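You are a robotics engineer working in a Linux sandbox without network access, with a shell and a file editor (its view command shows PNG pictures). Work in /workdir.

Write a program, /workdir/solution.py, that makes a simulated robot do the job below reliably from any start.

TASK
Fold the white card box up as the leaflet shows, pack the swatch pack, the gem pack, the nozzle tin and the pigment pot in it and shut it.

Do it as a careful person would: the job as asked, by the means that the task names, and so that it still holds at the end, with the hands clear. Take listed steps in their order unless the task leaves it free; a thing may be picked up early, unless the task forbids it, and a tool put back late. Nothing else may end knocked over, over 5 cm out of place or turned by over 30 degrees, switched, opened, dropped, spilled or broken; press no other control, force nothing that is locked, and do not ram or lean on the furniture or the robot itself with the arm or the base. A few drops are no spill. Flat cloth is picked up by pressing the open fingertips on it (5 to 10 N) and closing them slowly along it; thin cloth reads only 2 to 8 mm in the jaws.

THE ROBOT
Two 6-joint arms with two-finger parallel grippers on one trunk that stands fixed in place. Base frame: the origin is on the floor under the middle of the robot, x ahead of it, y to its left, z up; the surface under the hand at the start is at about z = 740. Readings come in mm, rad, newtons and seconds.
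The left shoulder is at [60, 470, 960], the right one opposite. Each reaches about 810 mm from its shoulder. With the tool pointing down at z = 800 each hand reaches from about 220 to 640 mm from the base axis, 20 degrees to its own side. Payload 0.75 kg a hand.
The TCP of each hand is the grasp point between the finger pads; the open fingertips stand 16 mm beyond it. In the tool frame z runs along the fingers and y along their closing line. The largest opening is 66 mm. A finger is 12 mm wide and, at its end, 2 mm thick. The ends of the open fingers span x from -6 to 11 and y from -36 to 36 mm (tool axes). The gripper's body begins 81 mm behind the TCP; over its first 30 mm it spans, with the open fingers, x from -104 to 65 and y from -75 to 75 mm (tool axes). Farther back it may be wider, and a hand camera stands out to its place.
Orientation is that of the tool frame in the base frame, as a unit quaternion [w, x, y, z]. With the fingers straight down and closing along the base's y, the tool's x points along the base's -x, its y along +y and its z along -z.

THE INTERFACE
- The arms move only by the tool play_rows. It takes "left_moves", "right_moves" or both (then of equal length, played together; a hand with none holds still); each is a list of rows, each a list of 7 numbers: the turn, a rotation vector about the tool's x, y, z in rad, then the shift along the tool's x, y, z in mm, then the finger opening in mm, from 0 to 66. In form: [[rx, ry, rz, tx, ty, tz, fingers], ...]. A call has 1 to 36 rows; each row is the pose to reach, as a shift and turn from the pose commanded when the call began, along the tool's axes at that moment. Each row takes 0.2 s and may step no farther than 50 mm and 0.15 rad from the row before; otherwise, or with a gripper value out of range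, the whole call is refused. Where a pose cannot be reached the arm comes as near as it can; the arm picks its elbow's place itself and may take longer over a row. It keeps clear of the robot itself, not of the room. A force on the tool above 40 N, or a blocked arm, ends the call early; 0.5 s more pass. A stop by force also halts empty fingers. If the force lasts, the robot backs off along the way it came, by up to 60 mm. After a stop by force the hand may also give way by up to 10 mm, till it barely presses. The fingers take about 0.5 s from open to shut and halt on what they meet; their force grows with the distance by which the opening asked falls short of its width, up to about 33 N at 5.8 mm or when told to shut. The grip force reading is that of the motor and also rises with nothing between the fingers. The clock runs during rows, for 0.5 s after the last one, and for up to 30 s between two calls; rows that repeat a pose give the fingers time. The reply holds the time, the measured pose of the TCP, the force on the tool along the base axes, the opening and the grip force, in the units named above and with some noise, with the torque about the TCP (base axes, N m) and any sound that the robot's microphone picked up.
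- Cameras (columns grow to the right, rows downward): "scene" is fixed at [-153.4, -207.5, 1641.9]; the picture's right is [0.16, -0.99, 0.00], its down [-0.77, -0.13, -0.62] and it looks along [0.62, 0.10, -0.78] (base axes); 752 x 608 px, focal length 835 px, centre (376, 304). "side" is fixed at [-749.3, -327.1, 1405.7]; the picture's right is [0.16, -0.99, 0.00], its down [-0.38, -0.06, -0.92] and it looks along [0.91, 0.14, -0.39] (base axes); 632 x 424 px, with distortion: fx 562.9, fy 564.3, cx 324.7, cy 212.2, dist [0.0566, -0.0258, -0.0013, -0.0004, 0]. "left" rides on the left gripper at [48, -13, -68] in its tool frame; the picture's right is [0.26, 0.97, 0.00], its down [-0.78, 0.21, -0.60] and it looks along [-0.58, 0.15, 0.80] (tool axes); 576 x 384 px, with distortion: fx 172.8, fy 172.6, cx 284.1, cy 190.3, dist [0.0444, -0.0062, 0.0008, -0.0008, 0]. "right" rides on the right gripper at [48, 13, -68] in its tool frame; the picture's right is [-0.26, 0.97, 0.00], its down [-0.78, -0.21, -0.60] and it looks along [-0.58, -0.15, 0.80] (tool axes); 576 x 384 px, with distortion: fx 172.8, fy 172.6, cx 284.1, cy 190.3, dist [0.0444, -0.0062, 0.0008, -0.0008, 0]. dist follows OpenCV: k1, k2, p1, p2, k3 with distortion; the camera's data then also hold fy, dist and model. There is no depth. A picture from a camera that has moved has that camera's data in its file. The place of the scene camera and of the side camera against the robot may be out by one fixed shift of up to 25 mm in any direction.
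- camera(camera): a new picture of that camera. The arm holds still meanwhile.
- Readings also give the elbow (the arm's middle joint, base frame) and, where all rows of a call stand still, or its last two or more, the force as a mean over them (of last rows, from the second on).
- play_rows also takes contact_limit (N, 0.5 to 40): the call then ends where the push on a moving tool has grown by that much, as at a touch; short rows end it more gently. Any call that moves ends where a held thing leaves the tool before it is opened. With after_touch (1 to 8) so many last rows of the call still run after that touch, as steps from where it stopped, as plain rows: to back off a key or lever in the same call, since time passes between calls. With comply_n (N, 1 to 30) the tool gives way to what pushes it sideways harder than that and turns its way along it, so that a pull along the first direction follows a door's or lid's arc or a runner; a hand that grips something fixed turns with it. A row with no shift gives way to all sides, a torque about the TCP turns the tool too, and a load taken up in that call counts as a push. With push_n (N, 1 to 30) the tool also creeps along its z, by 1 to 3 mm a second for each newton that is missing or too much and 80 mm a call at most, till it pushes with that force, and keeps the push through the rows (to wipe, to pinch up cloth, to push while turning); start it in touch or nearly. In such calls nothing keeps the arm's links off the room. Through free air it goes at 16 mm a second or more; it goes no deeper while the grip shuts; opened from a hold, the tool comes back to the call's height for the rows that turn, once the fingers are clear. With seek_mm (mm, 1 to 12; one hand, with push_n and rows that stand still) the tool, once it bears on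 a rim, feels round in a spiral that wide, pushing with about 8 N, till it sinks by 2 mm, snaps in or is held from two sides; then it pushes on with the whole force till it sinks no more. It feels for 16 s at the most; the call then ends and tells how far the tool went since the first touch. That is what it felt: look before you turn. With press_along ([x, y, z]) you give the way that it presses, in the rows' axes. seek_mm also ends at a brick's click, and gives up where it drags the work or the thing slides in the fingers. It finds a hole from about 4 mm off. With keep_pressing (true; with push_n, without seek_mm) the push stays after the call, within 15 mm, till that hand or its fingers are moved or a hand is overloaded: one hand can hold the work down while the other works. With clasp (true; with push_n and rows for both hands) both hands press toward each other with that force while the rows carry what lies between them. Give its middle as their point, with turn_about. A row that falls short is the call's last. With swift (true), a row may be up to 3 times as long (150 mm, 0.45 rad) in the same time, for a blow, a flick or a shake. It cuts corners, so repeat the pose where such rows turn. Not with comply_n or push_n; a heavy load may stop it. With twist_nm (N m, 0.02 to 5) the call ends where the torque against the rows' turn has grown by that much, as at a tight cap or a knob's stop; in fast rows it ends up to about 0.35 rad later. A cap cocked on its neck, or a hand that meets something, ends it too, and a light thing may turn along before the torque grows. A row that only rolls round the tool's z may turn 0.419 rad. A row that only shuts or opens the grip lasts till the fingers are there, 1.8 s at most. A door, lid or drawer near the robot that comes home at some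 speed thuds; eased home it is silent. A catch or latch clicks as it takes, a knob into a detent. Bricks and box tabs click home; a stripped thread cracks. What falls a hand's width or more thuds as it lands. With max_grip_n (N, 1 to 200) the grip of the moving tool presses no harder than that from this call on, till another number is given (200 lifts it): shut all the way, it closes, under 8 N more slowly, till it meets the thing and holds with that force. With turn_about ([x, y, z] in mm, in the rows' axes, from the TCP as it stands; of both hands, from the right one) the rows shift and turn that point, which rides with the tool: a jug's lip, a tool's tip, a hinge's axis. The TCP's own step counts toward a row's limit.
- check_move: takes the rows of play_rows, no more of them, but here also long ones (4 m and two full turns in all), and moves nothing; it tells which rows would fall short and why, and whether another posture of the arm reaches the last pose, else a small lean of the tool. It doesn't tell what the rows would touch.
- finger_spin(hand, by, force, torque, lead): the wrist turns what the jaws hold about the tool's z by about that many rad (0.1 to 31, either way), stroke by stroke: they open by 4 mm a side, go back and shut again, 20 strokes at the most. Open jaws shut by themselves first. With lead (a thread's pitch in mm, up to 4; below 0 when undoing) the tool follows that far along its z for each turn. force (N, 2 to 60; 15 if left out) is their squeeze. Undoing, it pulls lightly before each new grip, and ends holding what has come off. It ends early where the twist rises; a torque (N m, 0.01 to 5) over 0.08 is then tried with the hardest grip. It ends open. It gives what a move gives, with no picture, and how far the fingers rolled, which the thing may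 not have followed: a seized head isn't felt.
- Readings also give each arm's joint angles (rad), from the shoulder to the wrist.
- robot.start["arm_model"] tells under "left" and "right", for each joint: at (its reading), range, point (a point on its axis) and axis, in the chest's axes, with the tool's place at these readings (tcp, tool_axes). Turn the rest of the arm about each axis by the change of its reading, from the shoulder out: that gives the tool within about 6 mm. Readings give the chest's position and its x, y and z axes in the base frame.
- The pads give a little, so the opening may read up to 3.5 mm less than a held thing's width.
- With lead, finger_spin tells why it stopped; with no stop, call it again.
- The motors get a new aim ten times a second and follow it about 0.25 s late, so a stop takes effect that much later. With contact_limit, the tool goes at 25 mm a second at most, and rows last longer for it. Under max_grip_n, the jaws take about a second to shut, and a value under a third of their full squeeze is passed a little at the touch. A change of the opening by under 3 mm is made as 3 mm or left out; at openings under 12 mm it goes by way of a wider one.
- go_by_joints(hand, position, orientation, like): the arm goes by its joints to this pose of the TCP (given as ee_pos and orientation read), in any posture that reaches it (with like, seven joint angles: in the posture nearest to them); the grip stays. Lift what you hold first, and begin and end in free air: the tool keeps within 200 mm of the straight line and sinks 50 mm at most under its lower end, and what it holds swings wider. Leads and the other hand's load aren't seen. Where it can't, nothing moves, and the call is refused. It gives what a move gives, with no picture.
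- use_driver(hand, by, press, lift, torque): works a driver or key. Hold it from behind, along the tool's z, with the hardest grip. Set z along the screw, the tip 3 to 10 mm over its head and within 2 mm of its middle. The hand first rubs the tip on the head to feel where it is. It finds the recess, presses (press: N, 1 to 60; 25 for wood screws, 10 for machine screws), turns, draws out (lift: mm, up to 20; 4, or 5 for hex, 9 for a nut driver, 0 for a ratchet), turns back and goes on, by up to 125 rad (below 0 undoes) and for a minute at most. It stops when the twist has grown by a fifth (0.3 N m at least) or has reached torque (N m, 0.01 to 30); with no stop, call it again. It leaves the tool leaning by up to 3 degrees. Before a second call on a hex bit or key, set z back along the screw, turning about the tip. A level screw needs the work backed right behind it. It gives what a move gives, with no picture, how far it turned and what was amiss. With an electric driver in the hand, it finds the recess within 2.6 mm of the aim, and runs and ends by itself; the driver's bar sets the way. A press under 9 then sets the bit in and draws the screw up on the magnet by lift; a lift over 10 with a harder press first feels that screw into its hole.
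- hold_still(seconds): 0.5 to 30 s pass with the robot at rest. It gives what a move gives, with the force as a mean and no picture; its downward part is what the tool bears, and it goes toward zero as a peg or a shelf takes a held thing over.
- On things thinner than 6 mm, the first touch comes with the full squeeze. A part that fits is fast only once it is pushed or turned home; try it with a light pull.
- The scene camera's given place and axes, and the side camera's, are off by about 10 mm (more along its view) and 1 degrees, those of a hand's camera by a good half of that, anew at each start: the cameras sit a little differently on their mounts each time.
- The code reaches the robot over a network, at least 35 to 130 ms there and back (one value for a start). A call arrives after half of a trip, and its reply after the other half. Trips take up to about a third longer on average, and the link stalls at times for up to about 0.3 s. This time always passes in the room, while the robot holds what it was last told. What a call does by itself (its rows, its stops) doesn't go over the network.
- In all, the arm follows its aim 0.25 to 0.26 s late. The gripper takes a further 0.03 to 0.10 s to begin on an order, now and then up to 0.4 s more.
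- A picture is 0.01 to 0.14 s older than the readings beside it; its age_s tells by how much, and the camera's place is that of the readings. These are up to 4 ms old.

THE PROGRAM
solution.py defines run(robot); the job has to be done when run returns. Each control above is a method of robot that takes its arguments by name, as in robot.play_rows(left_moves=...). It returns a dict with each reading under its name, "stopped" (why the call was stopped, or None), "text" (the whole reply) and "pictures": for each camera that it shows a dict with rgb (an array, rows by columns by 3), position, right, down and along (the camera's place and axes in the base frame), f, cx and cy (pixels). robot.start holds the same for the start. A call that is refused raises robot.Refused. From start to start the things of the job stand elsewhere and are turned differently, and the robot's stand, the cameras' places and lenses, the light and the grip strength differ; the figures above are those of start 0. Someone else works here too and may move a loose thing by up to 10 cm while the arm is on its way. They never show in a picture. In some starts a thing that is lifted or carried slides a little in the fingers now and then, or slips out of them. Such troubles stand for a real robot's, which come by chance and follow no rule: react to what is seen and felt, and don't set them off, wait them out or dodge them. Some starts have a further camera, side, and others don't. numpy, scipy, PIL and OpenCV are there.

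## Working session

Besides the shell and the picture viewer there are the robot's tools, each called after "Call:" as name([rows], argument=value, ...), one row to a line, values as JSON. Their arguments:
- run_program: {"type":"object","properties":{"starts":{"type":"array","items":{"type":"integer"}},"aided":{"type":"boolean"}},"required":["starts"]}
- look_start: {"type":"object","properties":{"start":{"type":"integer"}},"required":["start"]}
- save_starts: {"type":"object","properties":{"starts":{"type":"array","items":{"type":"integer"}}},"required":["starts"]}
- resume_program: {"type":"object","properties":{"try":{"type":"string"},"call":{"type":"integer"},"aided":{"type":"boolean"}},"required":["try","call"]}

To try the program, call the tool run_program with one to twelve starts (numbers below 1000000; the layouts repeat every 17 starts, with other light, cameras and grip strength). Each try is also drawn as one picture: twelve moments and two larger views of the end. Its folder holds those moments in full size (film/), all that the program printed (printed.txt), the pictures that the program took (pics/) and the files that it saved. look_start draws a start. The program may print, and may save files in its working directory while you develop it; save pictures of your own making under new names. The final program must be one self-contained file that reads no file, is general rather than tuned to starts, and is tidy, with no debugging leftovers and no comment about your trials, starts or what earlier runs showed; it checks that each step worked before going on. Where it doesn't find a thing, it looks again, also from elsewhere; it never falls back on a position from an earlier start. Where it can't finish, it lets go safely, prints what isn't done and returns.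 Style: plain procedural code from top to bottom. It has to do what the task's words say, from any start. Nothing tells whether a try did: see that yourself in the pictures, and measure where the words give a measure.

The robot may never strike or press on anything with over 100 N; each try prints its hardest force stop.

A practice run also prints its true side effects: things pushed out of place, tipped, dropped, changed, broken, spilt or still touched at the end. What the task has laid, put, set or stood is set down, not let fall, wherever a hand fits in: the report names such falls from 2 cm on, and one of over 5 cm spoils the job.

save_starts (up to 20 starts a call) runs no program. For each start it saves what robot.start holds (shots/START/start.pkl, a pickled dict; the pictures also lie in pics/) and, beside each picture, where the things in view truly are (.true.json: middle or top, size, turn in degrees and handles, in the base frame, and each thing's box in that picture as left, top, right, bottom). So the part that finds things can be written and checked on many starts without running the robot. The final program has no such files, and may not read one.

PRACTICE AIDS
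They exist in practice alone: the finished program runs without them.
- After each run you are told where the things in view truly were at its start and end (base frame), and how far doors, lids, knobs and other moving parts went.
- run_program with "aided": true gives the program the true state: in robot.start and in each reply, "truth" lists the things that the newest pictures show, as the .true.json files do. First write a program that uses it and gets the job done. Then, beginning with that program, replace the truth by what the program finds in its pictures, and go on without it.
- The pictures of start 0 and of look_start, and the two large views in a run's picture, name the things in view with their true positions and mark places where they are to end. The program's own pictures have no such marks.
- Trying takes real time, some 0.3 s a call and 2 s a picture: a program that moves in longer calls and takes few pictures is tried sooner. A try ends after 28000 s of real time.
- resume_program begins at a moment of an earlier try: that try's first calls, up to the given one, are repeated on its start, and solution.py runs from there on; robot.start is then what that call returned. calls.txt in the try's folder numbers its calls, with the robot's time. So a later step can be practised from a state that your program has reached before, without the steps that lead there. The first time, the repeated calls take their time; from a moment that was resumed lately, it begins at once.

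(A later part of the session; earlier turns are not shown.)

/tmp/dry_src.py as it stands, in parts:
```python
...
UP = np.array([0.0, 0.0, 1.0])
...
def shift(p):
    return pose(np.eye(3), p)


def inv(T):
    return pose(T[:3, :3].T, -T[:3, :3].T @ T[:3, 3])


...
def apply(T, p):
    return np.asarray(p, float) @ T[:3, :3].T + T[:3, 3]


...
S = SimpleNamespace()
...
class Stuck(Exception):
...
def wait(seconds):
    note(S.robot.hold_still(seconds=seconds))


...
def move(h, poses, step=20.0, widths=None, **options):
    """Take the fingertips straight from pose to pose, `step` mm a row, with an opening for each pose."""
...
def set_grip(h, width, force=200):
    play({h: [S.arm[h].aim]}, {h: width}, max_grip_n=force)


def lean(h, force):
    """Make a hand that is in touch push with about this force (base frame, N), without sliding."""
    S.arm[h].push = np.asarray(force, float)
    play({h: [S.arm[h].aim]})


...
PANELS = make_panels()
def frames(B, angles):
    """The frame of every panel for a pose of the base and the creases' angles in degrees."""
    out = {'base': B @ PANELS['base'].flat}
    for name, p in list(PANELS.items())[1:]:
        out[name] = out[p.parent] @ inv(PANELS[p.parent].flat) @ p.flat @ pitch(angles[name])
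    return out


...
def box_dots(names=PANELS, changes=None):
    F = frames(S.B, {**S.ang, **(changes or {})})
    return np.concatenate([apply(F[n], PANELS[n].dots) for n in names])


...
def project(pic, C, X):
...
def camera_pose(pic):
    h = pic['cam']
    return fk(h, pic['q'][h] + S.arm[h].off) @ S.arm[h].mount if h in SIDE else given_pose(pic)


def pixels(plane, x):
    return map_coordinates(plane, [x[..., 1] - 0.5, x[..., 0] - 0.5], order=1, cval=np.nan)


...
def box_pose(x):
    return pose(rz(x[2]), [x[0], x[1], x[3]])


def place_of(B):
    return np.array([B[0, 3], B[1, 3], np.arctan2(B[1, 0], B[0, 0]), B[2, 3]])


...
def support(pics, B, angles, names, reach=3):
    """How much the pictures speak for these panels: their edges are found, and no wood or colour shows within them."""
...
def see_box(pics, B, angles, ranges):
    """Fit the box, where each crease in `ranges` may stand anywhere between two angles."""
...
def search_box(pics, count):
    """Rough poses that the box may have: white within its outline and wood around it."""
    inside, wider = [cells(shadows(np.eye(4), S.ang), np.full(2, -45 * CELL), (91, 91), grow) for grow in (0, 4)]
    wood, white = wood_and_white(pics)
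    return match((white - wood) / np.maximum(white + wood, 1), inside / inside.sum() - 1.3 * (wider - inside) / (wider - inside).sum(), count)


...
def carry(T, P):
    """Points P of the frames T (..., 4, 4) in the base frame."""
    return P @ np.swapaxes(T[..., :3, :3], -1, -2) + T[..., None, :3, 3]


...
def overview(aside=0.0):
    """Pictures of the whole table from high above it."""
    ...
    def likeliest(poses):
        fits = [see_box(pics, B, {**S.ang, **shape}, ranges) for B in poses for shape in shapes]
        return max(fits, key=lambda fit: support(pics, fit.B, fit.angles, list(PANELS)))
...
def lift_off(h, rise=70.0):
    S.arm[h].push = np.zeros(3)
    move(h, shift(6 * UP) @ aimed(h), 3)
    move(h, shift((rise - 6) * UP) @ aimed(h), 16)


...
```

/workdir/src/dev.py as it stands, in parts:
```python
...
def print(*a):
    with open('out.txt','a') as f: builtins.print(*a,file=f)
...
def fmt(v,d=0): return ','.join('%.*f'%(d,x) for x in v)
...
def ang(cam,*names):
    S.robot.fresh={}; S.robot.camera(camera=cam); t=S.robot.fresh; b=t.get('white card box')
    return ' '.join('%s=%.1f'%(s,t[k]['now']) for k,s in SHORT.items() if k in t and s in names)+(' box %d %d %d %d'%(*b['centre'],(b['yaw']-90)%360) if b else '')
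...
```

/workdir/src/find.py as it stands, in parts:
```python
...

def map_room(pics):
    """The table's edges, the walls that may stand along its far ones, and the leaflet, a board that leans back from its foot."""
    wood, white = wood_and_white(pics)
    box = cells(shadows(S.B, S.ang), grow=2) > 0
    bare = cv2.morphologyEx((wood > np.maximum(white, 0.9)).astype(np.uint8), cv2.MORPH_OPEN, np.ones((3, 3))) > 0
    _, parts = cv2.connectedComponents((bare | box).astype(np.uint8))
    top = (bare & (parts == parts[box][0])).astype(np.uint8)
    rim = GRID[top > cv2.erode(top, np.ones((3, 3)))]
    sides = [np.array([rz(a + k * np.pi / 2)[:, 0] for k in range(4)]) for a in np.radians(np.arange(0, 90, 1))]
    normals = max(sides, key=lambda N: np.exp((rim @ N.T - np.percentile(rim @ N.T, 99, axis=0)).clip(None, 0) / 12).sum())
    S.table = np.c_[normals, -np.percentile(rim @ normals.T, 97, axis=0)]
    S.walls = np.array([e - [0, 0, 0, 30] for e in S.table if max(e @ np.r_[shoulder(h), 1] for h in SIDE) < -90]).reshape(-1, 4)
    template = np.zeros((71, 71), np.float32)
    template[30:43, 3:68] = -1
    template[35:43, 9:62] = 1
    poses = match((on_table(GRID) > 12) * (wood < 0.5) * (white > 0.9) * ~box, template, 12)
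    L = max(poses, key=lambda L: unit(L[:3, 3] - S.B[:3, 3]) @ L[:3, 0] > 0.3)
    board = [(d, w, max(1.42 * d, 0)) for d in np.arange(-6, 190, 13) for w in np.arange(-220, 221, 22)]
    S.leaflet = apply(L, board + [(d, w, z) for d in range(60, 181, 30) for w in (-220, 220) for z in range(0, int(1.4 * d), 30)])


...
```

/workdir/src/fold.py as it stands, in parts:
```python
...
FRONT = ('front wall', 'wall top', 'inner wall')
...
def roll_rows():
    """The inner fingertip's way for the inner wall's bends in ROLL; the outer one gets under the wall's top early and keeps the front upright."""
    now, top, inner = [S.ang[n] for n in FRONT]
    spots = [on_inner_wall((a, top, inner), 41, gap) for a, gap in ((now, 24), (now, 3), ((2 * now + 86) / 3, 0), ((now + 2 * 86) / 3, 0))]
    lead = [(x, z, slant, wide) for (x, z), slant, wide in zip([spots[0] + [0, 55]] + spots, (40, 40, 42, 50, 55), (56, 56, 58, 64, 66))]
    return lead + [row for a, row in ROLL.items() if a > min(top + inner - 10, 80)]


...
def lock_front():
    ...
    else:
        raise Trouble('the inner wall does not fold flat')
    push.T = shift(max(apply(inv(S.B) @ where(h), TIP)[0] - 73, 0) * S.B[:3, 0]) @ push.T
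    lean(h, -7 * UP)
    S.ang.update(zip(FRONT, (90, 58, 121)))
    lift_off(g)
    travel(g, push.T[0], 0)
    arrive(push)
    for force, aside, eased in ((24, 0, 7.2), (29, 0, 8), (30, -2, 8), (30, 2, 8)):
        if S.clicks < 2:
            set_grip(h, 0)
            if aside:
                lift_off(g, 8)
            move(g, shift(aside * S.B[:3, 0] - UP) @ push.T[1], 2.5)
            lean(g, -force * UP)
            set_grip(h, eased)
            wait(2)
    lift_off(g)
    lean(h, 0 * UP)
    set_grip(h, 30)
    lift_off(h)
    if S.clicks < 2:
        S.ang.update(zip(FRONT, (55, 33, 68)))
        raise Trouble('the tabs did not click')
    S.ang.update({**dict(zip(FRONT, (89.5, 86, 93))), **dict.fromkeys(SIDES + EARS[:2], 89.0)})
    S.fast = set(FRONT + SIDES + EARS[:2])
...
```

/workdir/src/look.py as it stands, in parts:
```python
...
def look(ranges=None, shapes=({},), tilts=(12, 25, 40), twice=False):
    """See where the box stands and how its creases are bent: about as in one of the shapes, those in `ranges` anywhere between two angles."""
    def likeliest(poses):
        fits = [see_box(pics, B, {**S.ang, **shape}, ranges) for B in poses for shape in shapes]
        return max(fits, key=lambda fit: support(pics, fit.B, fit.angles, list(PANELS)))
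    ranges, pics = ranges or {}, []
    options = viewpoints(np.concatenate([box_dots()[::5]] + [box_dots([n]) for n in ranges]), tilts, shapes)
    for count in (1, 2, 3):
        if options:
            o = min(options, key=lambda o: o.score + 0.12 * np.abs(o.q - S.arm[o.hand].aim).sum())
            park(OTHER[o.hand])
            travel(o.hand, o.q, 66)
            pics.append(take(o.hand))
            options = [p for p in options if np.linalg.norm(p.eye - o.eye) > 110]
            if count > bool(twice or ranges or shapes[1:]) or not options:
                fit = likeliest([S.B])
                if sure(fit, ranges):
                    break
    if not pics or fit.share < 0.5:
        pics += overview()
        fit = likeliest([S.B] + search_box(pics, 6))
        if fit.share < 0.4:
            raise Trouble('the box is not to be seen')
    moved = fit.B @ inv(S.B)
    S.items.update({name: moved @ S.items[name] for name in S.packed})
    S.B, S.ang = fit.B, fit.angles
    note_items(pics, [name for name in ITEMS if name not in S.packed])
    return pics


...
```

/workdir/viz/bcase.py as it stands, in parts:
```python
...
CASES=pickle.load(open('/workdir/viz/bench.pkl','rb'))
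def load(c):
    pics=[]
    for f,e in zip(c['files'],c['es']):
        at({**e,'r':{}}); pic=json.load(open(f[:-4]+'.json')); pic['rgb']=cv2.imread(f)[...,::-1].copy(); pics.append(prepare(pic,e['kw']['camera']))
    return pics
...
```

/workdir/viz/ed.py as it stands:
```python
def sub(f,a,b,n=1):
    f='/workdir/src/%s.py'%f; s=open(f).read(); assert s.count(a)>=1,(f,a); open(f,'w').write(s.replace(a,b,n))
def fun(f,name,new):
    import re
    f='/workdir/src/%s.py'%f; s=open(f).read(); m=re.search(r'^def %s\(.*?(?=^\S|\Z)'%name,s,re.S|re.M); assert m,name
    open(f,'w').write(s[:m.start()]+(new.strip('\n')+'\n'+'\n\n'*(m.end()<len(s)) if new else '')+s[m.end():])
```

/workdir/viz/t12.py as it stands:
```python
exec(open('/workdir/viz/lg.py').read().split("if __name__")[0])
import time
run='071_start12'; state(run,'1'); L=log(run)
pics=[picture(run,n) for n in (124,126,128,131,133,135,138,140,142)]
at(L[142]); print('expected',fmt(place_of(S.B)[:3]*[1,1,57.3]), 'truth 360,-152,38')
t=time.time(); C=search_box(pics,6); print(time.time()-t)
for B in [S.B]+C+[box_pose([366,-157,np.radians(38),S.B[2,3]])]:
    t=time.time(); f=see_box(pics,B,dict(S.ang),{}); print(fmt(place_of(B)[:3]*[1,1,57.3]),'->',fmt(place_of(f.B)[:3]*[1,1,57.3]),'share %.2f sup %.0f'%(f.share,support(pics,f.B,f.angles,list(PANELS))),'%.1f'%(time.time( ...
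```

```bash
cd /workdir
cat > /tmp/e.py <<'E'
exec(open('/workdir/viz/ed.py').read())
sub('fold','''    for force, aside, eased in ((24, 0, 7.2), (29, 0, 8), (30, -2, 8), (30, 2, 8)):
        if S.clicks < 2:
            set_grip(h, 0)
            if aside:
                lift_off(g, 8)
            move(g, shift(aside * S.B[:3, 0] - UP) @ push.T[1], 2.5)
            lean(g, -force * UP)
            set_grip(h, eased)
            wait(2)
''','''    for force, aside in ((25, 0), (29, 0), (30, -2), (30, 2)):
        if S.clicks < 2:
            set_grip(h, 0)
            if aside:
                lift_off(g, 8)
            move(g, shift(aside * S.B[:3, 0] - UP) @ push.T[1], 2.5)
            lean(g, -force * UP)
        for eased in ((7.2, 200), (11, 200), (0, 7)):
            if S.clicks < 2:
                set_grip(h, *eased)
                wait(2)
''')
sub('fold','''    now, top, inner = [S.ang[n] for n in FRONT]
    spots =''','''    now, top, inner = [S.ang[n] for n in FRONT]
    if top + inner > 150:
        return [(-20, z, 0, 32) for z in (110, 80, 66, 58, 50, 42, 34)] + [(-18, 30, 0, 26), (-11, 28, 0, 16)]
    spots =''')
E
cat viz/ed.py; cat viz/bench.py; cat viz/bfit.py; cat src/plan.py
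```

```text
def sub(f,a,b,n=1):
    f='/workdir/src/%s.py'%f; s=open(f).read(); assert s.count(a)>=1,(f,a); open(f,'w').write(s.replace(a,b,n))
def fun(f,name,new):
    import re
    f='/workdir/src/%s.py'%f; s=open(f).read(); m=re.search(r'^def %s\(.*?(?=^\S|\Z)'%name,s,re.S|re.M); assert m,name
    open(f,'w').write(s[:m.start()]+(new.strip('\n')+'\n'+'\n\n'*(m.end()<len(s)) if new else '')+s[m.end():])
# builds /tmp/bench.pkl: every single look() of aided runs with prior state and back-filled truth
exec(open('/workdir/viz/lg.py').read().split("if __name__")[0])
import os
cases=[]
for d in sorted(glob.glob('/workdir/runs/06[0169]_*')):
    run=os.path.basename(d); L=log(run); ns=sorted(L); cams=[n for n in ns if L[n]['call']=='camera']
    fs=sorted(glob.glob(d+'/pics/*.png'),key=lambda f:int(re.search(r'(\d+)_\w+.png',f)[1]))[-len(cams):]
    WORK={'nip_up','lay_over','fold_ear','raise_front','lock_front','raise_lid','shut_lid','press_lid','tuck_flap'}
    def tr(n): return {t['name'].replace('white card box ',''):t for t in L[n]['r'].get('truth') or []}
    groups=[]
    for n in cams:
        if L[n]['by'][-2]=='look':
            if groups and all('look' in L[k]['by'] or 'travel' in L[k]['by'] and 'swing' not in L[k]['by'] for k in ns if groups[-1][-1]<k<n) and n-groups[-1][-1]<6 and L[n]['ang']==L[groups[-1][-1]]['ang']: groups[-1].append(n)
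            else: groups.append([n])
    for g in groups:
        lo=max([k for k in ns if k<g[0] and WORK&set(L[k]['by']) and L[k]['call']=='hold_still'],default=0); hi=min([k for k in ns if k>g[-1] and WORK&set(L[k]['by']) and L[k]['call']=='hold_still'],default=9999)
        T={}
        for n in [n for n in cams if lo<n<hi][::-1]+g:
            T.update({k:t['now'] for k,t in tr(n).items() if k in PANELS})
        for n in [n for n in cams if n>=hi]:   # fill from later for lid parts that were not worked again
            for k,t in tr(n).items():
                if k in WINGS+('lid flap',) and k not in T and abs(L[n]['ang'][k])>0 and not any(k in (L[m].get('ranges') or {}) for m in cams if g[-1]<m<=n and L[m]['by'][-2]=='look') and L[g[0]]['ang'][k]>0 and L[n]['ang']['back wall']<40: T[k]=t['now']
        b=tr(g[-1]).get('white card box'); nx=L.get(g[-1]+1)
        if nx and b and L[g[0]]['ang']['back wall']<40: cases.append(dict(run=run,n=g,files=[fs[cams.index(n)] for n in g],es=[{k:v for k,v in L[n].items() if k!='r'} for n in g],T=T,box=np.r_[b['centre'][:2],np.radians(b['yaw']-90)],got=nx['ang'],gotB=nx['B']))
pickle.dump(cases,open('/workdir/viz/bench.pkl','wb')); print(len(cases))
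for c in cases:
    r=c['es'][0].get('ranges') or {}
    bad=['%s%s %.0f/%.0f'%('*'*(k in r),k,c['got'][k],v) for k,v in c['T'].items() if abs(c['got'][k]-v)>8 and k not in('wall top','inner wall') and (k in r or abs(c['es'][0]['ang'][k]-v)<=8)]
    if bad: print(c['run'],c['n'],bad)
import os; os.environ['OMP_NUM_THREADS']=os.environ['OPENBLAS_NUM_THREADS']='1'
exec(open('/workdir/viz/bcase.py').read())
import warnings; warnings.simplefilter('ignore')
from multiprocessing import Pool
def one(c):
    pics=load(c); e=c['es'][0]; r=e.get('ranges') or {}; S.fast=e['fast']
    ang={**e['ang'],**{k:c['got'][k] for k in FRONT}}
    for k,v in c['T'].items():
        if k not in r and k not in FRONT and abs(ang[k]-v)>8: ang[k]=v
    f=see_box(pics,e['B'],ang,r)
    return [(c['run'],c['n'][0],k,k in r,f.angles[k],v,f.agree[k]) for k,v in c['T'].items() if k not in FRONT and k not in S.fast and (k in r or ang[k]!=0)],f.share
cs=[c for c in CASES if c['run'][:3] in('061','066','069')]
with Pool(2) as p: out=p.map(one,cs,8)
R=[x for o,_ in out for x in o]; d=np.array([x[4]-x[5] for x in R]); m=np.array([x[3] for x in R])
print(len(cs),'share %.3f p5 %.2f'%(np.mean([s for _,s in out]),np.percentile([s for _,s in out],5)),'ranged rms %.2f n>4 %d n>8 %d'%(np.sqrt(np.mean(d[m].clip(-8,8)**2)),(abs(d[m])>4).sum(),(abs(d[m])>8).sum()),'others n>4 %d n>8 %d'%((abs(d[~m])>4).sum(),(abs(d[~m])>8).sum()))
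print(' | '.join('%s %d %s%s %.0f/%.0f'%(x[0].replace('_start',':'),x[1],'*'*x[3],''.join(w[0] for w in x[2].split()),x[4],x[5]) for x,e in zip(R,d) if abs(e)>8))

# ---------------------------------------------------------------- choosing postures that fit

BODY = np.array([[[-24, -76, -96], [26, 76, -71]], [[-138, -25, -133], [15, 25, -93]], [[20, -29, -88], [64, 29, -54]], [[-28, -28, -232], [28, 28, -96]]], float)
PARK = np.array([0.35, -0.35, 1.85, 0.0, 1.55, 0.35])
PLATFORM_X, PLATFORM_Z = 186.0, 862.0
BODY_DOTS = np.concatenate([block_dots(lo, hi) for lo, hi in BODY])
FINGER_DOTS = np.array([[x0 + (x1 - x0) * f, 2 + 26 * f, 16 - 70 * f] for x0, x1 in ((-1.4, -26), (8.5, 26)) for f in (0.25, 0.5, 0.75, 1)])


def carry(T, P):
    """Points P of the frames T (..., 4, 4) in the base frame."""
    return P @ np.swapaxes(T[..., :3, :3], -1, -2) + T[..., None, :3, 3]


def hand_dots(T, width):
    fingers = FINGER_DOTS + np.multiply.outer(np.broadcast_to(width, T.shape[:-2]), [[0, 0.5, 0]])
    return np.concatenate([carry(T, BODY_DOTS), carry(T, fingers), carry(T, fingers * [1, -1, 1])], -2)


def gaps(T, width, dots):
    """For each tool pose, how near the points come to the hand's body and to its fingers."""
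    if dots.size == 0 or T.size == 0:
        return np.full((2,) + T.shape[:-2], 99.0)
    x, y, z = np.moveaxis((dots - T[..., None, :3, 3]).astype(np.float32) @ T[..., :3, :3].astype(np.float32), -1, 0)
    y = np.abs(y)
    body = np.min([np.maximum(np.maximum(np.abs(x - (a[0] + b[0]) / 2) - (b[0] - a[0]) / 2, y - b[1]),
                              np.abs(z - (a[2] + b[2]) / 2) - (b[2] - a[2]) / 2).min(-1) for a, b in BODY.tolist()], 0)
    y, up = y - np.asarray(width, np.float32)[..., None] / 2, np.minimum(16 - z, 68)
    finger = np.max([z - 16, -72 - z, 0.08 * up - y, 0.93 * (y - 2 - 0.39 * up), 0.95 * (x - 8.5 - 0.26 * up), 0.95 * (-1.4 - 0.36 * up - x)], 0)
    return np.array([body, finger.min(-1)])


def reach(h, T):
    """Joint angles for many tool poses, and for each how many mm it has to spare."""
    s = SIDE[h]
    w = T[..., :3, 3] - HAND * T[..., :3, 2] - shoulder(h)
    far = np.linalg.norm(w, axis=-1)
    e = np.arccos(np.clip((far ** 2 - UPPER ** 2 - FORE ** 2) / (2 * UPPER * FORE), -1, 1))
    a = np.arccos(w[..., 2] / far) - np.arctan2(FORE * np.sin(e), UPPER + FORE * np.cos(e))
    yaw = np.arctan2(w[..., 1], w[..., 0])
    F = Rot.from_euler('ZY', np.stack([yaw, a + e], -1).reshape(-1, 2)).as_matrix().reshape(w.shape + (3,))
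    M = np.swapaxes(F, -1, -2) @ T[..., :3, :3]
    q = np.stack([s * yaw, a - BEND, e + BEND, s * np.arctan2(M[..., 1, 2], M[..., 0, 2]), np.arccos(np.clip(M[..., 2, 2], -1, 1)),
                  s * np.arctan2(M[..., 2, 1], -M[..., 2, 0])], -1) - S.arm[h].off
    room = np.min([597 - far, 200 * (Q_HI[1] - 0.01 - q[..., 1]), 150 * (q[..., 4] - 0.2),
                   150 * np.minimum(Q_HI - q, q - Q_LO)[..., 2:].min(-1)], 0)
    return q, room


def forearm_dots(h, T):
    """Points along the forearm, from the wrist back, for tool poses T."""
    wrist = T[..., :3, 3] - HAND * T[..., :3, 2]
    w = wrist - shoulder(h)
    half = np.linalg.norm(w, axis=-1, keepdims=True) / 2
    elbow = shoulder(h) + w / 2 + unit(UP - unit(w) * unit(w)[..., 2:]) * np.sqrt(np.maximum(303 ** 2 - half ** 2, 0))
    return wrist[..., None, :] + (elbow - wrist)[..., None, :] * np.linspace(0, 0.6, 6)[:, None]


def arm_gaps(h, T, width, others, widths):
    """How much room is left between one arm at each of the poses T and the other arm at each of its poses."""
    own, far = hand_dots(T, width), forearm_dots(OTHER[h], others)
    hands = gaps(others[:, None], widths[:, None], own).min(0) - 10
    return np.min([hands, gaps(others[:, None], widths[:, None], forearm_dots(h, T))[0] - 58, gaps(T, width, far[:, None])[0] - 58], 0)


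def room_dots(without=None):
    """Points on the things that no hand may touch."""
    return np.concatenate([S.leaflet] + [apply(T, ITEMS[name]) for name, T in S.items.items() if name != without])


def fixed_gap(P):
    """How far sets of points keep from the robot's platform and from the walls."""
    walls = -(P @ S.walls[:, :3].T + S.walls[:, 3]).max(-1, initial=-99)
    return np.minimum(np.maximum(P[..., 0] - PLATFORM_X, P[..., 2] - PLATFORM_Z), walls).min(-1)


def leaflet_gap(h, T):
    """How far the forearm keeps from the leaflet at tool poses T."""
    return np.minimum(cKDTree(S.leaflet).query(forearm_dots(h, T), distance_upper_bound=200)[0].min(-1), 200) - 55


def leeway(h, T, width, dots, touched=None):
    """The least margins (reach, table, platform, things) of paths T (count, steps, 4, 4); the fingers may meet `touched`."""
    q, room = reach(h, T)
    margins = np.full((len(T), 4), -99.0)
    margins[:, 0] = room.min(1) - S.slack - 500 * (np.abs(np.diff(q, axis=1, prepend=q[:, :1])).max((1, 2)) > 2)
    ok = margins[:, 0] > 0
    if ok.any():
        P = hand_dots(T[ok], width[ok])
        margins[ok, 1] = P[..., :len(BODY_DOTS), 2].min((1, 2)) - S.B[2, 3] - 7
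        margins[ok, 2] = np.minimum(fixed_gap(P), leaflet_gap(h, T[ok])).min(1) - S.slack
    ok = margins[:, :3].min(1) > 0
    margins[ok, 3] = 99
    for k in range(T.shape[1]):
        body, finger = gaps(T[ok, k], width[ok, k], dots[k] if isinstance(dots, list) else dots)
        margins[ok, 3] = np.min([margins[ok, 3], body - 4, 2 * finger], 0)
        if touched is not None:
            margins[ok, 3] = np.minimum(margins[ok, 3], gaps(T[ok, k], width[ok, k], touched[k])[0] - 2)
        ok &= margins[:, 3] > 0
    return margins


def strain(margins):
    """A cost that grows as margins run out."""
    return np.where(margins > 0, np.exp(-np.maximum(margins, 0) / 10), 50 - margins).sum(-1)


def stance(tilt, lean, flip):
    """Fingers down and closing along x, then tilted along y and leaned toward +x (degrees)."""
    return ry(np.radians(lean)) @ rx(np.radians(tilt)) @ np.array([[0, flip, 0], [flip, 0, 0], [0, 0, -1.0]])


def on_tip(R, point, across=0.0, down=-UP):
    """The tool pose with the lower corner of a fingertip (`across` along the tool's y) at a point."""
    corner = TIP + [5 * np.clip(8 * (down @ R[:, 0]), -1, 1), across, 0]
    return pose(R, np.asarray(point, float) - R @ corner)


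def option(h, poses, widths, cost=0.0, **more):
    return SimpleNamespace(hand=h, T=np.array(poses), width=np.broadcast_to(widths, len(poses)).astype(float), cost=cost, **more)


def ranked(options, dots, touched=None):
    """The options that fit, the roomiest first."""
    for h in SIDE:
        own = [o for o in options if o.hand == h]
        if own:
            margins = leeway(h, np.array([o.T for o in own]), np.array([o.width for o in own]), dots, touched)
            for o, m in zip(own, margins):
                o.margins, o.score = m, o.cost + strain(m)
    return sorted([o for o in options if o.score < 50], key=lambda o: o.score)


def best(options, dots, what, check=bool):
    found = next(filter(check, ranked(options, dots)[:25]), None)
    if not found:
        raise Trouble('no posture fits to ' + what)
    return found


def holds(spots, widths, near=None):
    """Ways to press the fingertips down on spots of the box (its own frame)."""
    out = []
    for h in SIDE if len(spots) else ():
        home = apply(inv(S.B), shoulder(h)) - np.mean(spots, 0)
        for way in np.arctan2(home[1], home[0]) + np.radians([-75, -50, -25, 0, 25, 50, 75]):
            for tilt, flip in product((8, 18, 28, 38), (1, -1)):
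                R = rz(way + np.pi / 2) @ stance(tilt, 0, flip)
                for T in [S.B @ on_tip(R, spot) for spot in spots]:
                    cost = tilt / 150 + (0 if near is None else np.linalg.norm((T[:3, 3] - near)[:2]) / 250)
                    out += [option(h, [shift(70 * UP) @ T, T], width, cost + 0.25 * k) for k, width in enumerate(widths)]
    return out


def best_pair(workers, holders, what, shy=0.0):
    """The best way to work with one hand while the other holds."""
    pick, least = None, 50
    for w in workers[:40]:
        others = [o for o in holders if o.hand != w.hand and o.score + w.score < least][:600]
        if others:
            gap = arm_gaps(w.hand, w.T, w.width, np.array([o.T[-1] for o in others]), np.array([o.width[-1] for o in others])).min(1)
            total = w.score + np.array([o.score for o in others]) + 1.5 * strain(gap[:, None]) + shy * np.exp(-gap / 20)
            if total.min() < least:
                pick, least = (w, others[total.argmin()]), total.min()
    if pick is None:
        raise Trouble('no two postures fit to ' + what)
    return pick


def viewpoints(dots, tilts, shapes=({},)):
    """Tool poses from which a hand's camera sees these points past its fingers, the best first."""
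    target, options = dots.mean(0), []
    for h in SIDE:
        home, lens = np.arctan2(*(shoulder(h) - target)[1::-1]), S.lens[h]
        for (way, tilt), roll in product([(0, 0)] + list(product((-70, -25, 25, 70), tilts)), range(0, 360, 30)):
            R = rz(home + np.radians(way + 90)) @ stance(tilt, 0, 1) @ rz(np.radians(roll))
            for far in (220, 280, 350, 440):
                T = pose(R, target - R @ (MOUNT[h][:3, 3] + far * unit([-0.15, 0, 1])))
                seen = np.nan_to_num(pixels(lens['open'], project(lens, T @ S.arm[h].mount, dots))).mean()
                options.append(option(h, [T], 66, 2.5 * (1 - seen) + far / 300 + tilt / 100))
    found = [o for o in ranked(options, np.concatenate([*map(raised_dots, shapes), room_dots()])) if min(o.margins[3] - 20, *o.margins[1:3]) > 20]
    for o in found:
        o.q, o.eye = reach(o.hand, o.T[0])[0], apply(o.T[0], MOUNT[o.hand][:3, 3])
    return found


def clearances(h, path, width):
    """The room along a joint path: from platform and walls, the leaflet, the other arm, the table, things, and of what is held."""
    T, other = np.array([fk(h, q + S.arm[h].off) for q in path]), OTHER[h]
    dots, P, widths = np.concatenate([raised_dots(), room_dots(S.held)]), hand_dots(T, width), np.full(len(T), width)
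    room = [fixed_gap(P) + 10, np.minimum(gaps(T, widths, S.leaflet).min(0) - 25, leaflet_gap(h, T)),
            arm_gaps(h, T, widths, aimed(other)[None], np.array([S.arm[other].grip]))[0] + 10,
            P[..., 2].min(1) - S.B[2, 3] - 25, gaps(T, widths, dots).min(0)]
    if S.held:
        room.append(cKDTree(dots).query(carry(T @ S.in_hand, ITEMS[S.held]))[0].min(1))
    return np.array(room)


def stopovers(h, q):
    """Postures above q, beside it and drawn back from it, through which a way may lead."""
    T = fk(h, q + S.arm[h].off)
    inward = unit((shoulder(h) - T[:3, 3]) * [1, 1, 0])
    steps = [z * UP + d * inward for z, d in product((25, 60, 120), (0, 40, 100, 170))] + [-d * T[:3, 2] for d in (50, 110)]
    steps += [z * UP + d * np.cross(UP, inward) for z, d in product((50, 150), (-70, 70))]
    stops, room = reach(h, np.array([shift(step) @ T for step in steps]))
    return list(stops[room > 0]) + [np.r_[q[0] + aside, PARK[1:5], roll] for aside, roll in ((0, q[0]), (0, q[5]), (0.3, q[5]), (-0.3, q[5]))]


def route(h, ends, width):
    """The shortest way by joints between two postures that clears everything, and the room of each kind that it lacks."""
    need = np.minimum(clearances(h, ends, width).min(1, keepdims=True), 22) - 4
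    stops = np.array(ends + stopovers(h, ends[0]) + stopovers(h, ends[1]) + [PARK])
    stops = stops[(clearances(h, stops, width) > need).all(0)]
    cost, lack = np.abs(stops[:, None] - stops) @ [3, 3, 2, 1, 1, 0.7] + 0.3, {}
    while True:
        onward, way = dijkstra(cost, indices=1, return_predecessors=True)[1], [0]
        while way[-1] != 1:
            way.append(onward[way[-1]])
        legs = list(zip(way, way[1:]))
        if all(leg in lack for leg in legs):
            return stops[way[1:]], np.max([lack[leg] for leg in legs], 0)
        for i, j in [leg for leg in legs if leg not in lack]:
            path = np.linspace(stops[i], stops[j], 3 + int(16 * np.abs(stops[i] - stops[j]).max()))
            lack[i, j] = lack[j, i] = np.maximum(need - clearances(h, path, width), 0).max(1)
            cost[[i, j], [j, i]] += 3 * lack[i, j].sum()


def approachable(o):
    """Whether a hand gets from its parking place to the first pose of an option, past the platform, the walls and the leaflet."""
    return route(o.hand, [PARK, reach(o.hand, o.T[0])[0]], o.width[0])[1][:2].max() < 4


def travel(h, T, width=None):
    """Swing a hand through free air to a pose or to joint angles."""
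    a = S.arm[h]
    resync(h)
    width = a.grip if width is None else width
    stops, lack = route(h, [a.aim, reach(h, T)[0] if T.ndim == 2 else T], width)
    if lack[:3].max() > 15:
        raise Trouble('no way is free for the %s hand' % h)
    swing({h: stops}, {h: width})
    resync(h)


def park(h):
    if np.abs(S.arm[h].aim - PARK).max() > 0.01:
        travel(h, PARK)
```

```bash
cd /workdir && python3 /tmp/e.py && cat viz/bcase.py && cat src/vis.py && cat src/box.py
```

```text
exec(open('/workdir/viz/lg.py').read().split("if __name__")[0])
CASES=pickle.load(open('/workdir/viz/bench.pkl','rb'))
def load(c):
    pics=[]
    for f,e in zip(c['files'],c['es']):
        at({**e,'r':{}}); pic=json.load(open(f[:-4]+'.json')); pic['rgb']=cv2.imread(f)[...,::-1].copy(); pics.append(prepare(pic,e['kw']['camera']))
    return pics
def case(run,n): return next(c for c in CASES if c['run']==run and c['n'][0]==n)

# ---------------------------------------------------------------- pictures

MOUNT = {'left': dpose([-0.5445, -0.4184, 1.2635, 47.6, -12.7, -67.75]), 'right': dpose([-0.4484, -0.5823, 1.7581, 47.6, 12.7, -67.75])}
MOUNT_SD = np.array([0.008, 0.008, 0.008, 4.0, 4.0, 8.0])
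FINGER_EDGES = np.array([[15.94, 15.58, -19.42], [8.54, 0.27, 16.44], [-1.37, -0.1, 15.52], [-18.88, 4.57, -34.95]])


def project(pic, C, X):
    c = (np.asarray(X, float) - C[:3, 3]) @ C[:3, :3]
    z = np.maximum(c[..., 2], 1e-3)
    x, y = c[..., 0] / z, c[..., 1] / z
    if pic.get('dist') is not None:
        k1, k2, p1, p2, k3 = pic['dist']
        r2 = np.minimum(x * x + y * y, 6)
        g = 1 + r2 * (k1 + r2 * (k2 + r2 * k3))
        x, y = x * g + 2 * p1 * x * y + p2 * (r2 + 2 * x * x), y * g + p1 * (r2 + 2 * y * y) + 2 * p2 * x * y
    return np.stack([pic['f'] * x + pic['cx'], pic.get('fy', pic['f']) * y + pic['cy']], -1)


def given_pose(pic):
    u, _, v = np.linalg.svd(np.array([pic['right'], pic['down'], pic['along']]).T)
    return pose(u @ v, pic['position'])


def take(cam):
    return prepare(dict(S.robot.camera(camera=cam)['pictures'][cam]), cam)


def prepare(pic, cam):
    """Add to a picture the planes that tell card from wood and from the dark robot, and the arms' state."""
    a = cv2.GaussianBlur(pic['rgb'].astype(np.float32), (0, 0), 0.6)
    dark = cv2.morphologyEx((a.max(2) < 90).astype(np.uint8), cv2.MORPH_OPEN, np.ones((7, 7)))
    pic.update(cam=cam, white=a[..., 2] - 0.6 * a[..., 0], open=1.0 - cv2.dilate(dark, np.ones((7, 7))), colour=a, warm=(a[..., 0] - a[..., 2]) / (a.sum(2) + 15), light=a.max(2),
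               q={h: S.arm[h].q for h in SIDE}, width={h: S.reading[h + '_grip_width'] for h in SIDE})
    return pic


def camera_pose(pic):
    h = pic['cam']
    return fk(h, pic['q'][h] + S.arm[h].off) @ S.arm[h].mount if h in SIDE else given_pose(pic)


def pixels(plane, x):
    return map_coordinates(plane, [x[..., 1] - 0.5, x[..., 0] - 0.5], order=1, cval=np.nan)


def profiles(plane, x, n, reach):
    return pixels(plane, x[:, None] + np.arange(-reach - 4, reach + 4.01, 0.5)[:, None] * n[:, None])


def best_step(step, allowed, reach):
    """For each profile, the offset of the strongest allowed step (to a fraction of a pixel) and its size."""
    step = np.nan_to_num(step)
    s = np.arange(-reach, reach + 0.01, 0.5)
    score = np.where(allowed, step, 0) * np.exp(-0.5 * (s / reach) ** 2)
    k, i = np.clip(score.argmax(1), 1, len(s) - 2), np.arange(len(step))
    a, b, c = step[i, k - 1], step[i, k], step[i, k + 1]
    return s[k] + 0.5 * np.clip(0.5 * (a - c) / (a - 2 * b + c - 1e-6), -1, 1), score[i, k]


def solve(miss, x, x0, sd, scale, rounds=3):
    """Robust least squares of the misses with a prior; gives x, its information and the misses."""
    W = np.diag(np.asarray(sd, float) ** -2.0) if np.ndim(sd) == 1 else sd
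    for _ in range(rounds):
        r = miss(x)
        J = np.stack([(miss(x + d) - r) / 1e-4 for d in 1e-4 * np.eye(len(x))], 1)
        w = 1 / (1 + (r / scale) ** 2) / (2 * scale) ** 2
        H = J.T @ (J * w[:, None]) + W
        x = x - np.linalg.solve(H, J.T @ (w * r) + W @ (x - x0))
    return x, H, miss(x)


def finger_points(width):
    P, T = [], []
    parts = [np.linspace(0, 0.95, 14), np.linspace(0.3, 0.7, 3), np.linspace(0.05, 1, 16)][:1 if width < 25 else 3]
    for s in (1, -1):
        for a, b, fractions in zip(FINGER_EDGES, FINGER_EDGES[1:], parts):
            P += [(a + (b - a) * f + [0, width / 2, 0]) * [1, s, 1] for f in fractions]
            T += [unit(b - a) * [s, 1, s]] * len(fractions)
    return np.array(P), np.array(T)


def fit_mount(h, pics):
    """Where a hand's camera truly sits, from the outline of the hand's own fingers."""
    x = np.zeros(6)
    for reach in (35, 25, 15, 8, 4, 2):
        found = []
        for pic in pics:
            P, T = finger_points(pic['width'][h])
            at = project(pic, MOUNT[h] @ dpose(x), P)
            n = unit(project(pic, MOUNT[h] @ dpose(x), P + 0.3 * T) - at)[:, ::-1] * [-1, 1]
            v = profiles(pic['light'], at, n, reach)
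            off, size = best_step(v[:, 10:-6] - v[:, 6:-10], (v[:, :-16] < 85) & (v[:, 16:] > 1.8 * v[:, :-16] + 15), reach)
            ok = size > 8
            found.append((pic, P[ok], (at + off[:, None] * n)[ok], n[ok]))
        x, H, r = solve(lambda y: np.concatenate([((project(p, MOUNT[h] @ dpose(y), P) - e) * n).sum(1) for p, P, e, n in found]),
                        x, np.zeros(6), MOUNT_SD, max(reach / 5, 0.4))
    if (np.abs(r) < 0.6).sum() < 20 * len(pics):
        raise Trouble('the %s camera does not show its fingers' % h)
    return x, H

# ---------------------------------------------------------------- the box

CARD = 3.0


def make_panels():
    """Each panel: its parent, its crease's frame in the flat blank (x outward, z up) and its outline about that crease."""
    def whole(half):
        return half + [(u, -v) for u, v in half[::-1]]
    flat = [('base', None, 0, 0, 0, whole([(-76.6, 86.5), (76.6, 86.5)])),
            ('front wall', 'base', 76.6, 0, 0, whole([(76.6, 86.5), (129.5, 86.5)])),
            ('wall top', 'front wall', 129.5, 0, 0, whole([(129.5, 84), (136.3, 84)])),
            ('inner wall', 'wall top', 136.3, 0, 0, whole([(136.3, 83.8), (186.9, 81.1), (187.1, 63.3), (190.1, 61.3), (190.1, 31.2), (187.1, 29.6)])),
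            ('back wall', 'base', -76.6, 0, 180, whole([(-76.6, 86.5), (-129.8, 86.5)])),
            ('lid', 'back wall', -129.8, 0, 180, whole([(-129.8, 82.5), (-272.5, 82.5)])),
            ('lid flap', 'lid', -272.5, 0, 180, whole([(-272.5, 77.6), (-317.8, 65.9)]))]
    ear = [(73.2, 89.5), (132.5, 89.5), (132.5, 128.1), (112.6, 138.1), (73.2, 138.1)]
    wing = [(-135.5, 82), (-137.5, 91.8), (-145.2, 102.9), (-161.1, 115.1), (-184.9, 127.6), (-248.4, 127.7), (-266.4, 82)]
    for side, s in (('right', 1), ('left', -1)):
        flat += [(side + ' side', 'base', 0, 86.5 * s, 90 * s, [(u, v * s) for u, v in [(-73.2, 86.5), (73.2, 86.5), (73.2, 140), (-73.2, 140)]]),
                 (side + ' front ear', side + ' side', 73.2, 113.5 * s, 0, [(u, v * s) for u, v in ear]),
                 (side + ' back ear', side + ' side', -73.2, 113.5 * s, 180, [(-u, v * s) for u, v in ear]),
                 (side + ' lid wing', 'lid', -216, 82 * s, 90 * s, [(u, v * s) for u, v in wing])]
    panels = {}
    for name, parent, u, v, heading, outline in flat:
        F = pose(rz(np.radians(heading)), [u, v, CARD / 2])
        rim = apply(inv(F), [(a, b, CARD / 2) for a, b in outline])
        if (rim[:, 0] * np.roll(rim[:, 1], -1) - rim[:, 1] * np.roll(rim[:, 0], -1)).sum() < 0:
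            rim = rim[::-1]
        dots = [a + (b - a) * f for a, b in zip(rim, np.roll(rim, -1, 0)) for f in np.arange(0, 1, 1 / np.ceil(np.linalg.norm(b - a) / 11))]
        face = [(r, w, 0) for r in np.arange(rim[:, 0].min() + 18, rim[:, 0].max() - 8, 18) for w in np.arange(-81, 82, 18)
                if cv2.pointPolygonTest(rim[:, :2].astype(np.float32), (float(r), float(w)), True) > 5]
        panels[name] = SimpleNamespace(parent=parent, flat=F, rim=rim, face=np.reshape(face, (-1, 3)), dots=np.array(dots + face), length=rim[:, 0].max())
    for name, p in panels.items():
        creases = [inv(c.flat) @ p.flat for n, c in panels.items() if name in (n, c.parent) and n != 'base']
        hull = np.pad(cv2.convexHull(p.rim[:, :2].astype(np.float32))[:, 0], ((0, 0), (0, 1)))
        ends = np.roll(hull, -1, 0)
        p.normals = np.r_[np.cross(unit(ends - hull), UP), [UP, -UP]]
        p.offsets = np.r_[(p.normals[:-2] * hull).sum(1), CARD / 2, CARD / 2]
        p.white = np.array([any(max(abs(apply(T, [a, b])[:, 0])) < 1 for T in creases) for a, b in zip(hull, ends)] + [True, True])
        edges = [(a + unit(b - a) * s + z * UP, unit(b - a)) for a, b in zip(p.rim, np.roll(p.rim, -1, 0))
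                 for s in np.arange(2.5, np.linalg.norm(b - a) - 2, 4) for z in (CARD / 2, -CARD / 2)]
        p.edge, p.tangent = np.swapaxes(edges, 0, 1)
    return panels


PANELS = make_panels()


def frames(B, angles):
    """The frame of every panel for a pose of the base and the creases' angles in degrees."""
    out = {'base': B @ PANELS['base'].flat}
    for name, p in list(PANELS.items())[1:]:
        out[name] = out[p.parent] @ inv(PANELS[p.parent].flat) @ p.flat @ pitch(angles[name])
    return out


def pitch(degrees):
    """The turn that lifts a panel about its crease."""
    return pose(ry(-np.radians(degrees)), [0, 0, 0])


def crease_frame(name):
    return frames(S.B, {**S.ang, name: 0})[name]


def box_dots(names=PANELS, changes=None):
    F = frames(S.B, {**S.ang, **(changes or {})})
    return np.concatenate([apply(F[n], PANELS[n].dots) for n in names])


def raised_dots(changes=None, without=()):
    """Points on the parts of the box that stand off the table."""
    dots = box_dots([n for n in PANELS if n not in without], changes)
    return dots[dots[:, 2] > S.B[2, 3] + 7]


def family(names):
    """The panels named and all that hang on them."""
    out = []
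    for n, p in PANELS.items():
        out += [n] * (n in names or p.parent in out)
    return out


def shows_white(eye, X, F):
    """Whether the rays from an eye through the points X first meet a face of the card, not a cut edge or the table."""
    near, white = np.full(len(X), np.inf), np.zeros(len(X), bool)
    for name, p in PANELS.items():
        N = p.normals @ F[name][:3, :3].T
        slope = (X - eye) @ N.T + 1e-9
        t = (p.offsets - N @ (eye - F[name][:3, 3])) / slope
        enter = np.where(slope < 0, t, 0)
        hit = enter.max(1) < np.minimum(near, np.where(slope > 0, t, np.inf).min(1))
        near[hit], white[hit] = enter[hit].max(1), p.white[enter[hit].argmax(1)]
    return white
```

```bash
cd /workdir && cat > /tmp/e.py <<'E'
exec(open('/workdir/viz/ed.py').read())
sub('find','''def map_room(pics):''','''def search_near(pics):
    """Rough poses that a box which has shifted may have: those at which the least of it falls on wood."""
    steps = np.array(list(product(range(-120, 121, 10), range(-120, 121, 10), range(-24, 25, 4), [0])))
    poses = np.array([box_pose(x) for x in place_of(S.B) + steps * [1, 1, np.pi / 180, 0]])
    P, cost = carry(poses, apply(inv(S.B), box_dots()[::5])), ((steps / [100, 100, 20, 1]) ** 2).sum(1)
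    for pic in pics:
        other = np.maximum((pic['warm'] > 0.085) * pic['open'], 0.2 * (1 - pic['open'])).astype(np.float32)
        cost += np.nan_to_num(pixels(cv2.GaussianBlur(other, (0, 0), 2), project(pic, camera_pose(pic), P)), nan=0.2).sum(1)
    found = []
    for k in np.argsort(cost)[:300]:
        if len(found) < 4 and all(np.abs(steps[k] - steps[j]) @ [1, 1, 2.5, 0] > 25 for j in found):
            found.append(k)
    return list(poses[found])


def map_room(pics):''')
E
python3 /tmp/e.py; cat > viz/bnear.py <<'E'
import os; os.environ['OMP_NUM_THREADS']=os.environ['OPENBLAS_NUM_THREADS']='1'
exec(open('/workdir/viz/bcase.py').read())
import time
from multiprocessing import Pool
def one(ic):
    i,c=ic; rng=np.random.default_rng(i)
    pics=load(c); e=c['es'][0]; S.fast=e['fast']; S.ang=dict(c['got'])
    a=rng.uniform(0,7); r=rng.uniform(25,100)
    S.B=box_pose(place_of(c['gotB'])+[r*np.cos(a),r*np.sin(a),np.radians(rng.uniform(-14,14)),0])
    t=time.time(); C=search_near(pics); t=time.time()-t
    fits=[see_box(pics,B,dict(S.ang),{}) for B in C]; sup=[support(pics,f.B,f.angles,list(PANELS)) for f in fits]
    f=fits[np.argmax(sup)]; d=lambda B:(place_of(B)-place_of(c['gotB']))[:3]*[1,1,57.3]
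    return c['run'],c['n'],len(pics),np.argmax(sup),d(C[0]),d(f.B),f.share,t
cs=list(enumerate(CASES))[::9]
with Pool(2) as p: out=p.map(one,cs,2)
ok=[np.abs(o[5]).max()<4 for o in out]; print(len(out),sum(ok),'time %.1f'%np.mean([o[7] for o in out]),'first',sum(o[3]==0 for o in out))
for o,k in zip(out,ok):
    if not k: print(o[0],o[1],o[3],fmt(o[4]),fmt(o[5]),'%.2f'%o[6])
E
time python3 viz/bnear.py; cat >> viz/t12.py <<'E'
print()
for ps in (pics[:3],pics):
  for B in search_near(ps):
    f=see_box(ps,B,dict(S.ang),{}); print(fmt(place_of(B)[:3]*[1,1,57.3]),'->',fmt(place_of(f.B)[:3]*[1,1,57.3]),'share %.2f sup %.0f'%(f.share,support(ps,f.B,f.angles,list(PANELS))))
E
python3 viz/t12.py | tail -8
```

```text
71 63 time 0.2 first 28
061_start12 [107, 109, 111] 0 6,-56,12 8,-44,11 0.78
061_start14 [339] 1 -58,174,17 -55,84,27 0.05
061_start3 [391, 393] 3 -53,-135,-16 -45,-120,-30 0.07
066_start2 [330, 332] 1 -72,8,6 -23,-4,-9 0.19
066_start6 [612] 3 -53,-7,-7 -49,-1,0 0.34
069_start15 [635] 1 54,-51,36 56,2,0 0.31
069_start34 [306] 1 -58,146,13 -40,162,6 0.12
069_start4 [301] 1 -45,70,21 -32,52,15 0.09
307,-180,27 -> 338,-179,38 share 0.32 sup 38
257,-200,27 -> 270,-226,34 share 0.18 sup -140
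297,-160,27 -> 332,-183,38 share 0.26 sup -27
247,-190,19 -> 268,-221,32 share 0.14 sup -177
307,-180,27 -> 344,-174,38 share 0.39 sup 217
327,-170,27 -> 362,-160,38 share 0.65 sup 781
347,-160,35 -> 366,-157,38 share 0.81 sup 1095
287,-200,23 -> 281,-218,34 share 0.18 sup -251
real	1m15.959s
user	2m24.630s
sys	0m4.188s
```

```bash
cd /workdir && cat > /tmp/e.py <<'E'
exec(open('/workdir/viz/ed.py').read())
fun('find','search_near','''
def search_near(pics):
    """Rough poses that a box which has shifted may have: of those at which little of it falls on wood, the best supported."""
    steps = product(range(-120, 121, 10), range(-120, 121, 10), np.radians(range(-24, 25, 4)), [0])
    poses = np.array([box_pose(place_of(S.B) + step) for step in steps])
    P = carry(poses, np.concatenate([apply(F, PANELS[n].face) for n, F in frames(np.eye(4), S.ang).items()]))
    amiss = [np.maximum((p['warm'] > 0.085) * p['open'], 0.1 * (1 - p['open'])) for p in pics]
    cost = sum(np.nan_to_num(pixels(plane, project(p, camera_pose(p), P)), nan=0.1).sum(1) for p, plane in zip(pics, amiss))
    return sorted(poses[np.argsort(cost)[:250]], key=lambda B: -support(pics[:3], B, S.ang, list(PANELS), 8))[:3]
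''')
E
python3 /tmp/e.py; time python3 viz/bnear.py;  python3 viz/t12.py | tail -6
```

```text
71 70 time 7.2 first 20
061_start12 [107, 109, 111] 0 6,-46,12 8,-44,11 0.78
367,-160,39 -> 367,-156,38 share 0.79 sup 478
357,-160,39 -> 367,-156,38 share 0.79 sup 478
367,-150,39 -> 367,-156,38 share 0.79 sup 478
367,-160,39 -> 366,-157,38 share 0.81 sup 1095
357,-160,39 -> 366,-157,38 share 0.81 sup 1095
367,-150,39 -> 366,-157,38 share 0.81 sup 1095
real	5m13.731s
user	10m1.136s
sys	0m12.701s
```

```bash
cd /workdir && cat > /tmp/e.py <<'E'
exec(open('/workdir/viz/ed.py').read())
sub('look','''    if not pics or fit.share < 0.5:
        pics += overview()
        fit = likeliest([S.B] + search_box(pics, 6))
''','''    if pics and fit.share < 0.6:
        fit = likeliest([S.B] + search_near(pics))
    if not pics or fit.share < 0.5:
        pics += overview()
        fit = likeliest([S.B] + search_near(pics) + [B for B in search_box(pics, 8) if B[:3, 0] @ S.B[:3, 0] > 0.5])
''')
E
python3 /tmp/e.py; for r in 1 8 39 26; do echo "--- $r"; ./out.sh 071_start$r/ 2>/dev/null | cut -c1-1500; done; cat out.sh; grep -h -E 'Trying|##|seek|overview' runs/071_start{1,8,39,26}/out.txt | cut -c1-150
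```

```text
--- 1
##### calls.txt
##### film
##### film.png
##### log.pkl
##### out.txt
##### pics
##### printed.txt
##### solution.py
##### state_1.key
##### state_1.pkl
##### state_2.key
##### state_2.pkl
##### state_3.key
##### state_3.pkl
##### state_4.key
##### state_4.pkl
##### state_5.key
##### state_5.pkl
##### state_6.key
##### state_6.pkl
##### state_7.key
##### state_7.pkl
##### state_8.key
##### state_8.pkl
--- 8
##### calls.txt
##### film
##### film.png
##### log.pkl
##### out.txt
##### pics
##### printed.txt
##### solution.py
##### state_1.key
##### state_1.pkl
##### state_2.key
##### state_2.pkl
##### state_3.key
##### state_3.pkl
##### state_4.key
##### state_4.pkl
##### state_5.key
##### state_5.pkl
##### state_6.key
##### state_6.pkl
##### state_7.key
##### state_7.pkl
##### state_8.key
##### state_8.pkl
--- 39
##### calls.txt
##### film
##### film.png
##### log.pkl
##### out.txt
##### pics
##### printed.txt
##### solution.py
##### state_1.key
##### state_1.pkl
##### state_2.key
##### state_2.pkl
##### state_3.key
##### state_3.pkl
##### state_4.key
##### state_4.pkl
##### state_5.key
##### state_5.pkl
##### state_6.key
##### state_6.pkl
##### state_7.key
##### state_7.pkl
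##### state_8.key
##### state_8.pkl
--- 26
##### calls.txt
##### film
##### film.png
##### log.pkl
##### out.txt
##### pics
##### printed.txt
##### solution.py
##### state_1.key
##### state_1.pkl
##### state_2.key
##### state_2.pkl
##### state_3.key
##### state_3.pkl
##### state_4.key
##### state_4.pkl
##### state_5.key
##### state_5.pkl
##### state_6.key
##### state_6.pkl
##### state_7.key
##### state_7.pkl
##### state_8.key
##### state_8.pkl
#!/bin/bash
# compact view of dev logs: out.sh RUNPREFIX [steps, e.g. 58: only these steps and any with trouble are shown]
for d in /workdir/runs/$1*; do echo "##### $(basename $d)"; python3 - "$d/out.txt" "${2:-12345678}" <<'PY'
import sys,re
t=open(sys.argv[1]).read()
t=re.sub(r'\n    look\[\d+\] n1',' ->',t); t=re.sub(r'\n    look\[\d+\]',' ->',t); t=re.sub(r'\n    hover',' hover',t); t=re.sub(r'    views.*\| res','    res',t); t=re.sub(r' err (-?\d,){2}-?[01] ',' ',t)
t=re.sub(r'\n *## (\d+) stopped in.*?(?=\nTrying)',r' ##\1',t); t=re.sub(r' \(the readings.*?measured one|; the commanded pose is now the measured one','',t); t=t.replace('the force on the tool passed its limit at','FORCE').replace('stopped in row','row').replace('Trying again:','!!').replace('## ','#').replace('heard click, click','click')
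t=re.sub(r'=(-?\d+)/(-?\d+)',lambda m:'='+m[2] if abs(int(m[1])-int(m[2]))<3 else m[0],t); t=re.sub(r' top=86/\d+| in=93/\d+','',t)
t=re.sub(' +',' ',t).replace('\n [',' [').replace('\n!!',' !!').replace('\n #',' #')
k=0
for part in re.split(r'\n(?===)',t):
    m=re.match(r'== (\d)',part); k=int(m[1])+1 if m else k+1
    if str(k) in sys.argv[2] or '!!' in part or 'FAIL' in part or 'Looking' in part: print(re.sub(r'^== (\d) call (\d+) t \d+',r'S%d@\2'%k,part))
PY
done
  [2] overview 
Trying again: the pigment pot is not in the jaws
   ## 494 heard click, click
  [2] overview 
   ## 212 stopped in row 3 (right hand): the force on the tool passed its limit at 40 N (the reading
Trying again: stopped in row 3 (right hand): the force on the tool passed its limit at 40 N (the readings are from after the stop); the commanded pose
   ## 477 heard click, click
  [2] overview 
   ## 42 stopped in row 3 (left hand): the held thing left the tool; the commanded pose is now the 
Trying again: stopped in row 3 (left hand): the held thing left the tool; the commanded pose is now the measured one
Trying again: something is in the way of the right hand
   ## 544 heard click, click
  [766] seek_item nozzle tin
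  [766] overview 
  [2] overview 
Trying again: the inner wall does not go down past the ears
   ## 483 heard click, click
```

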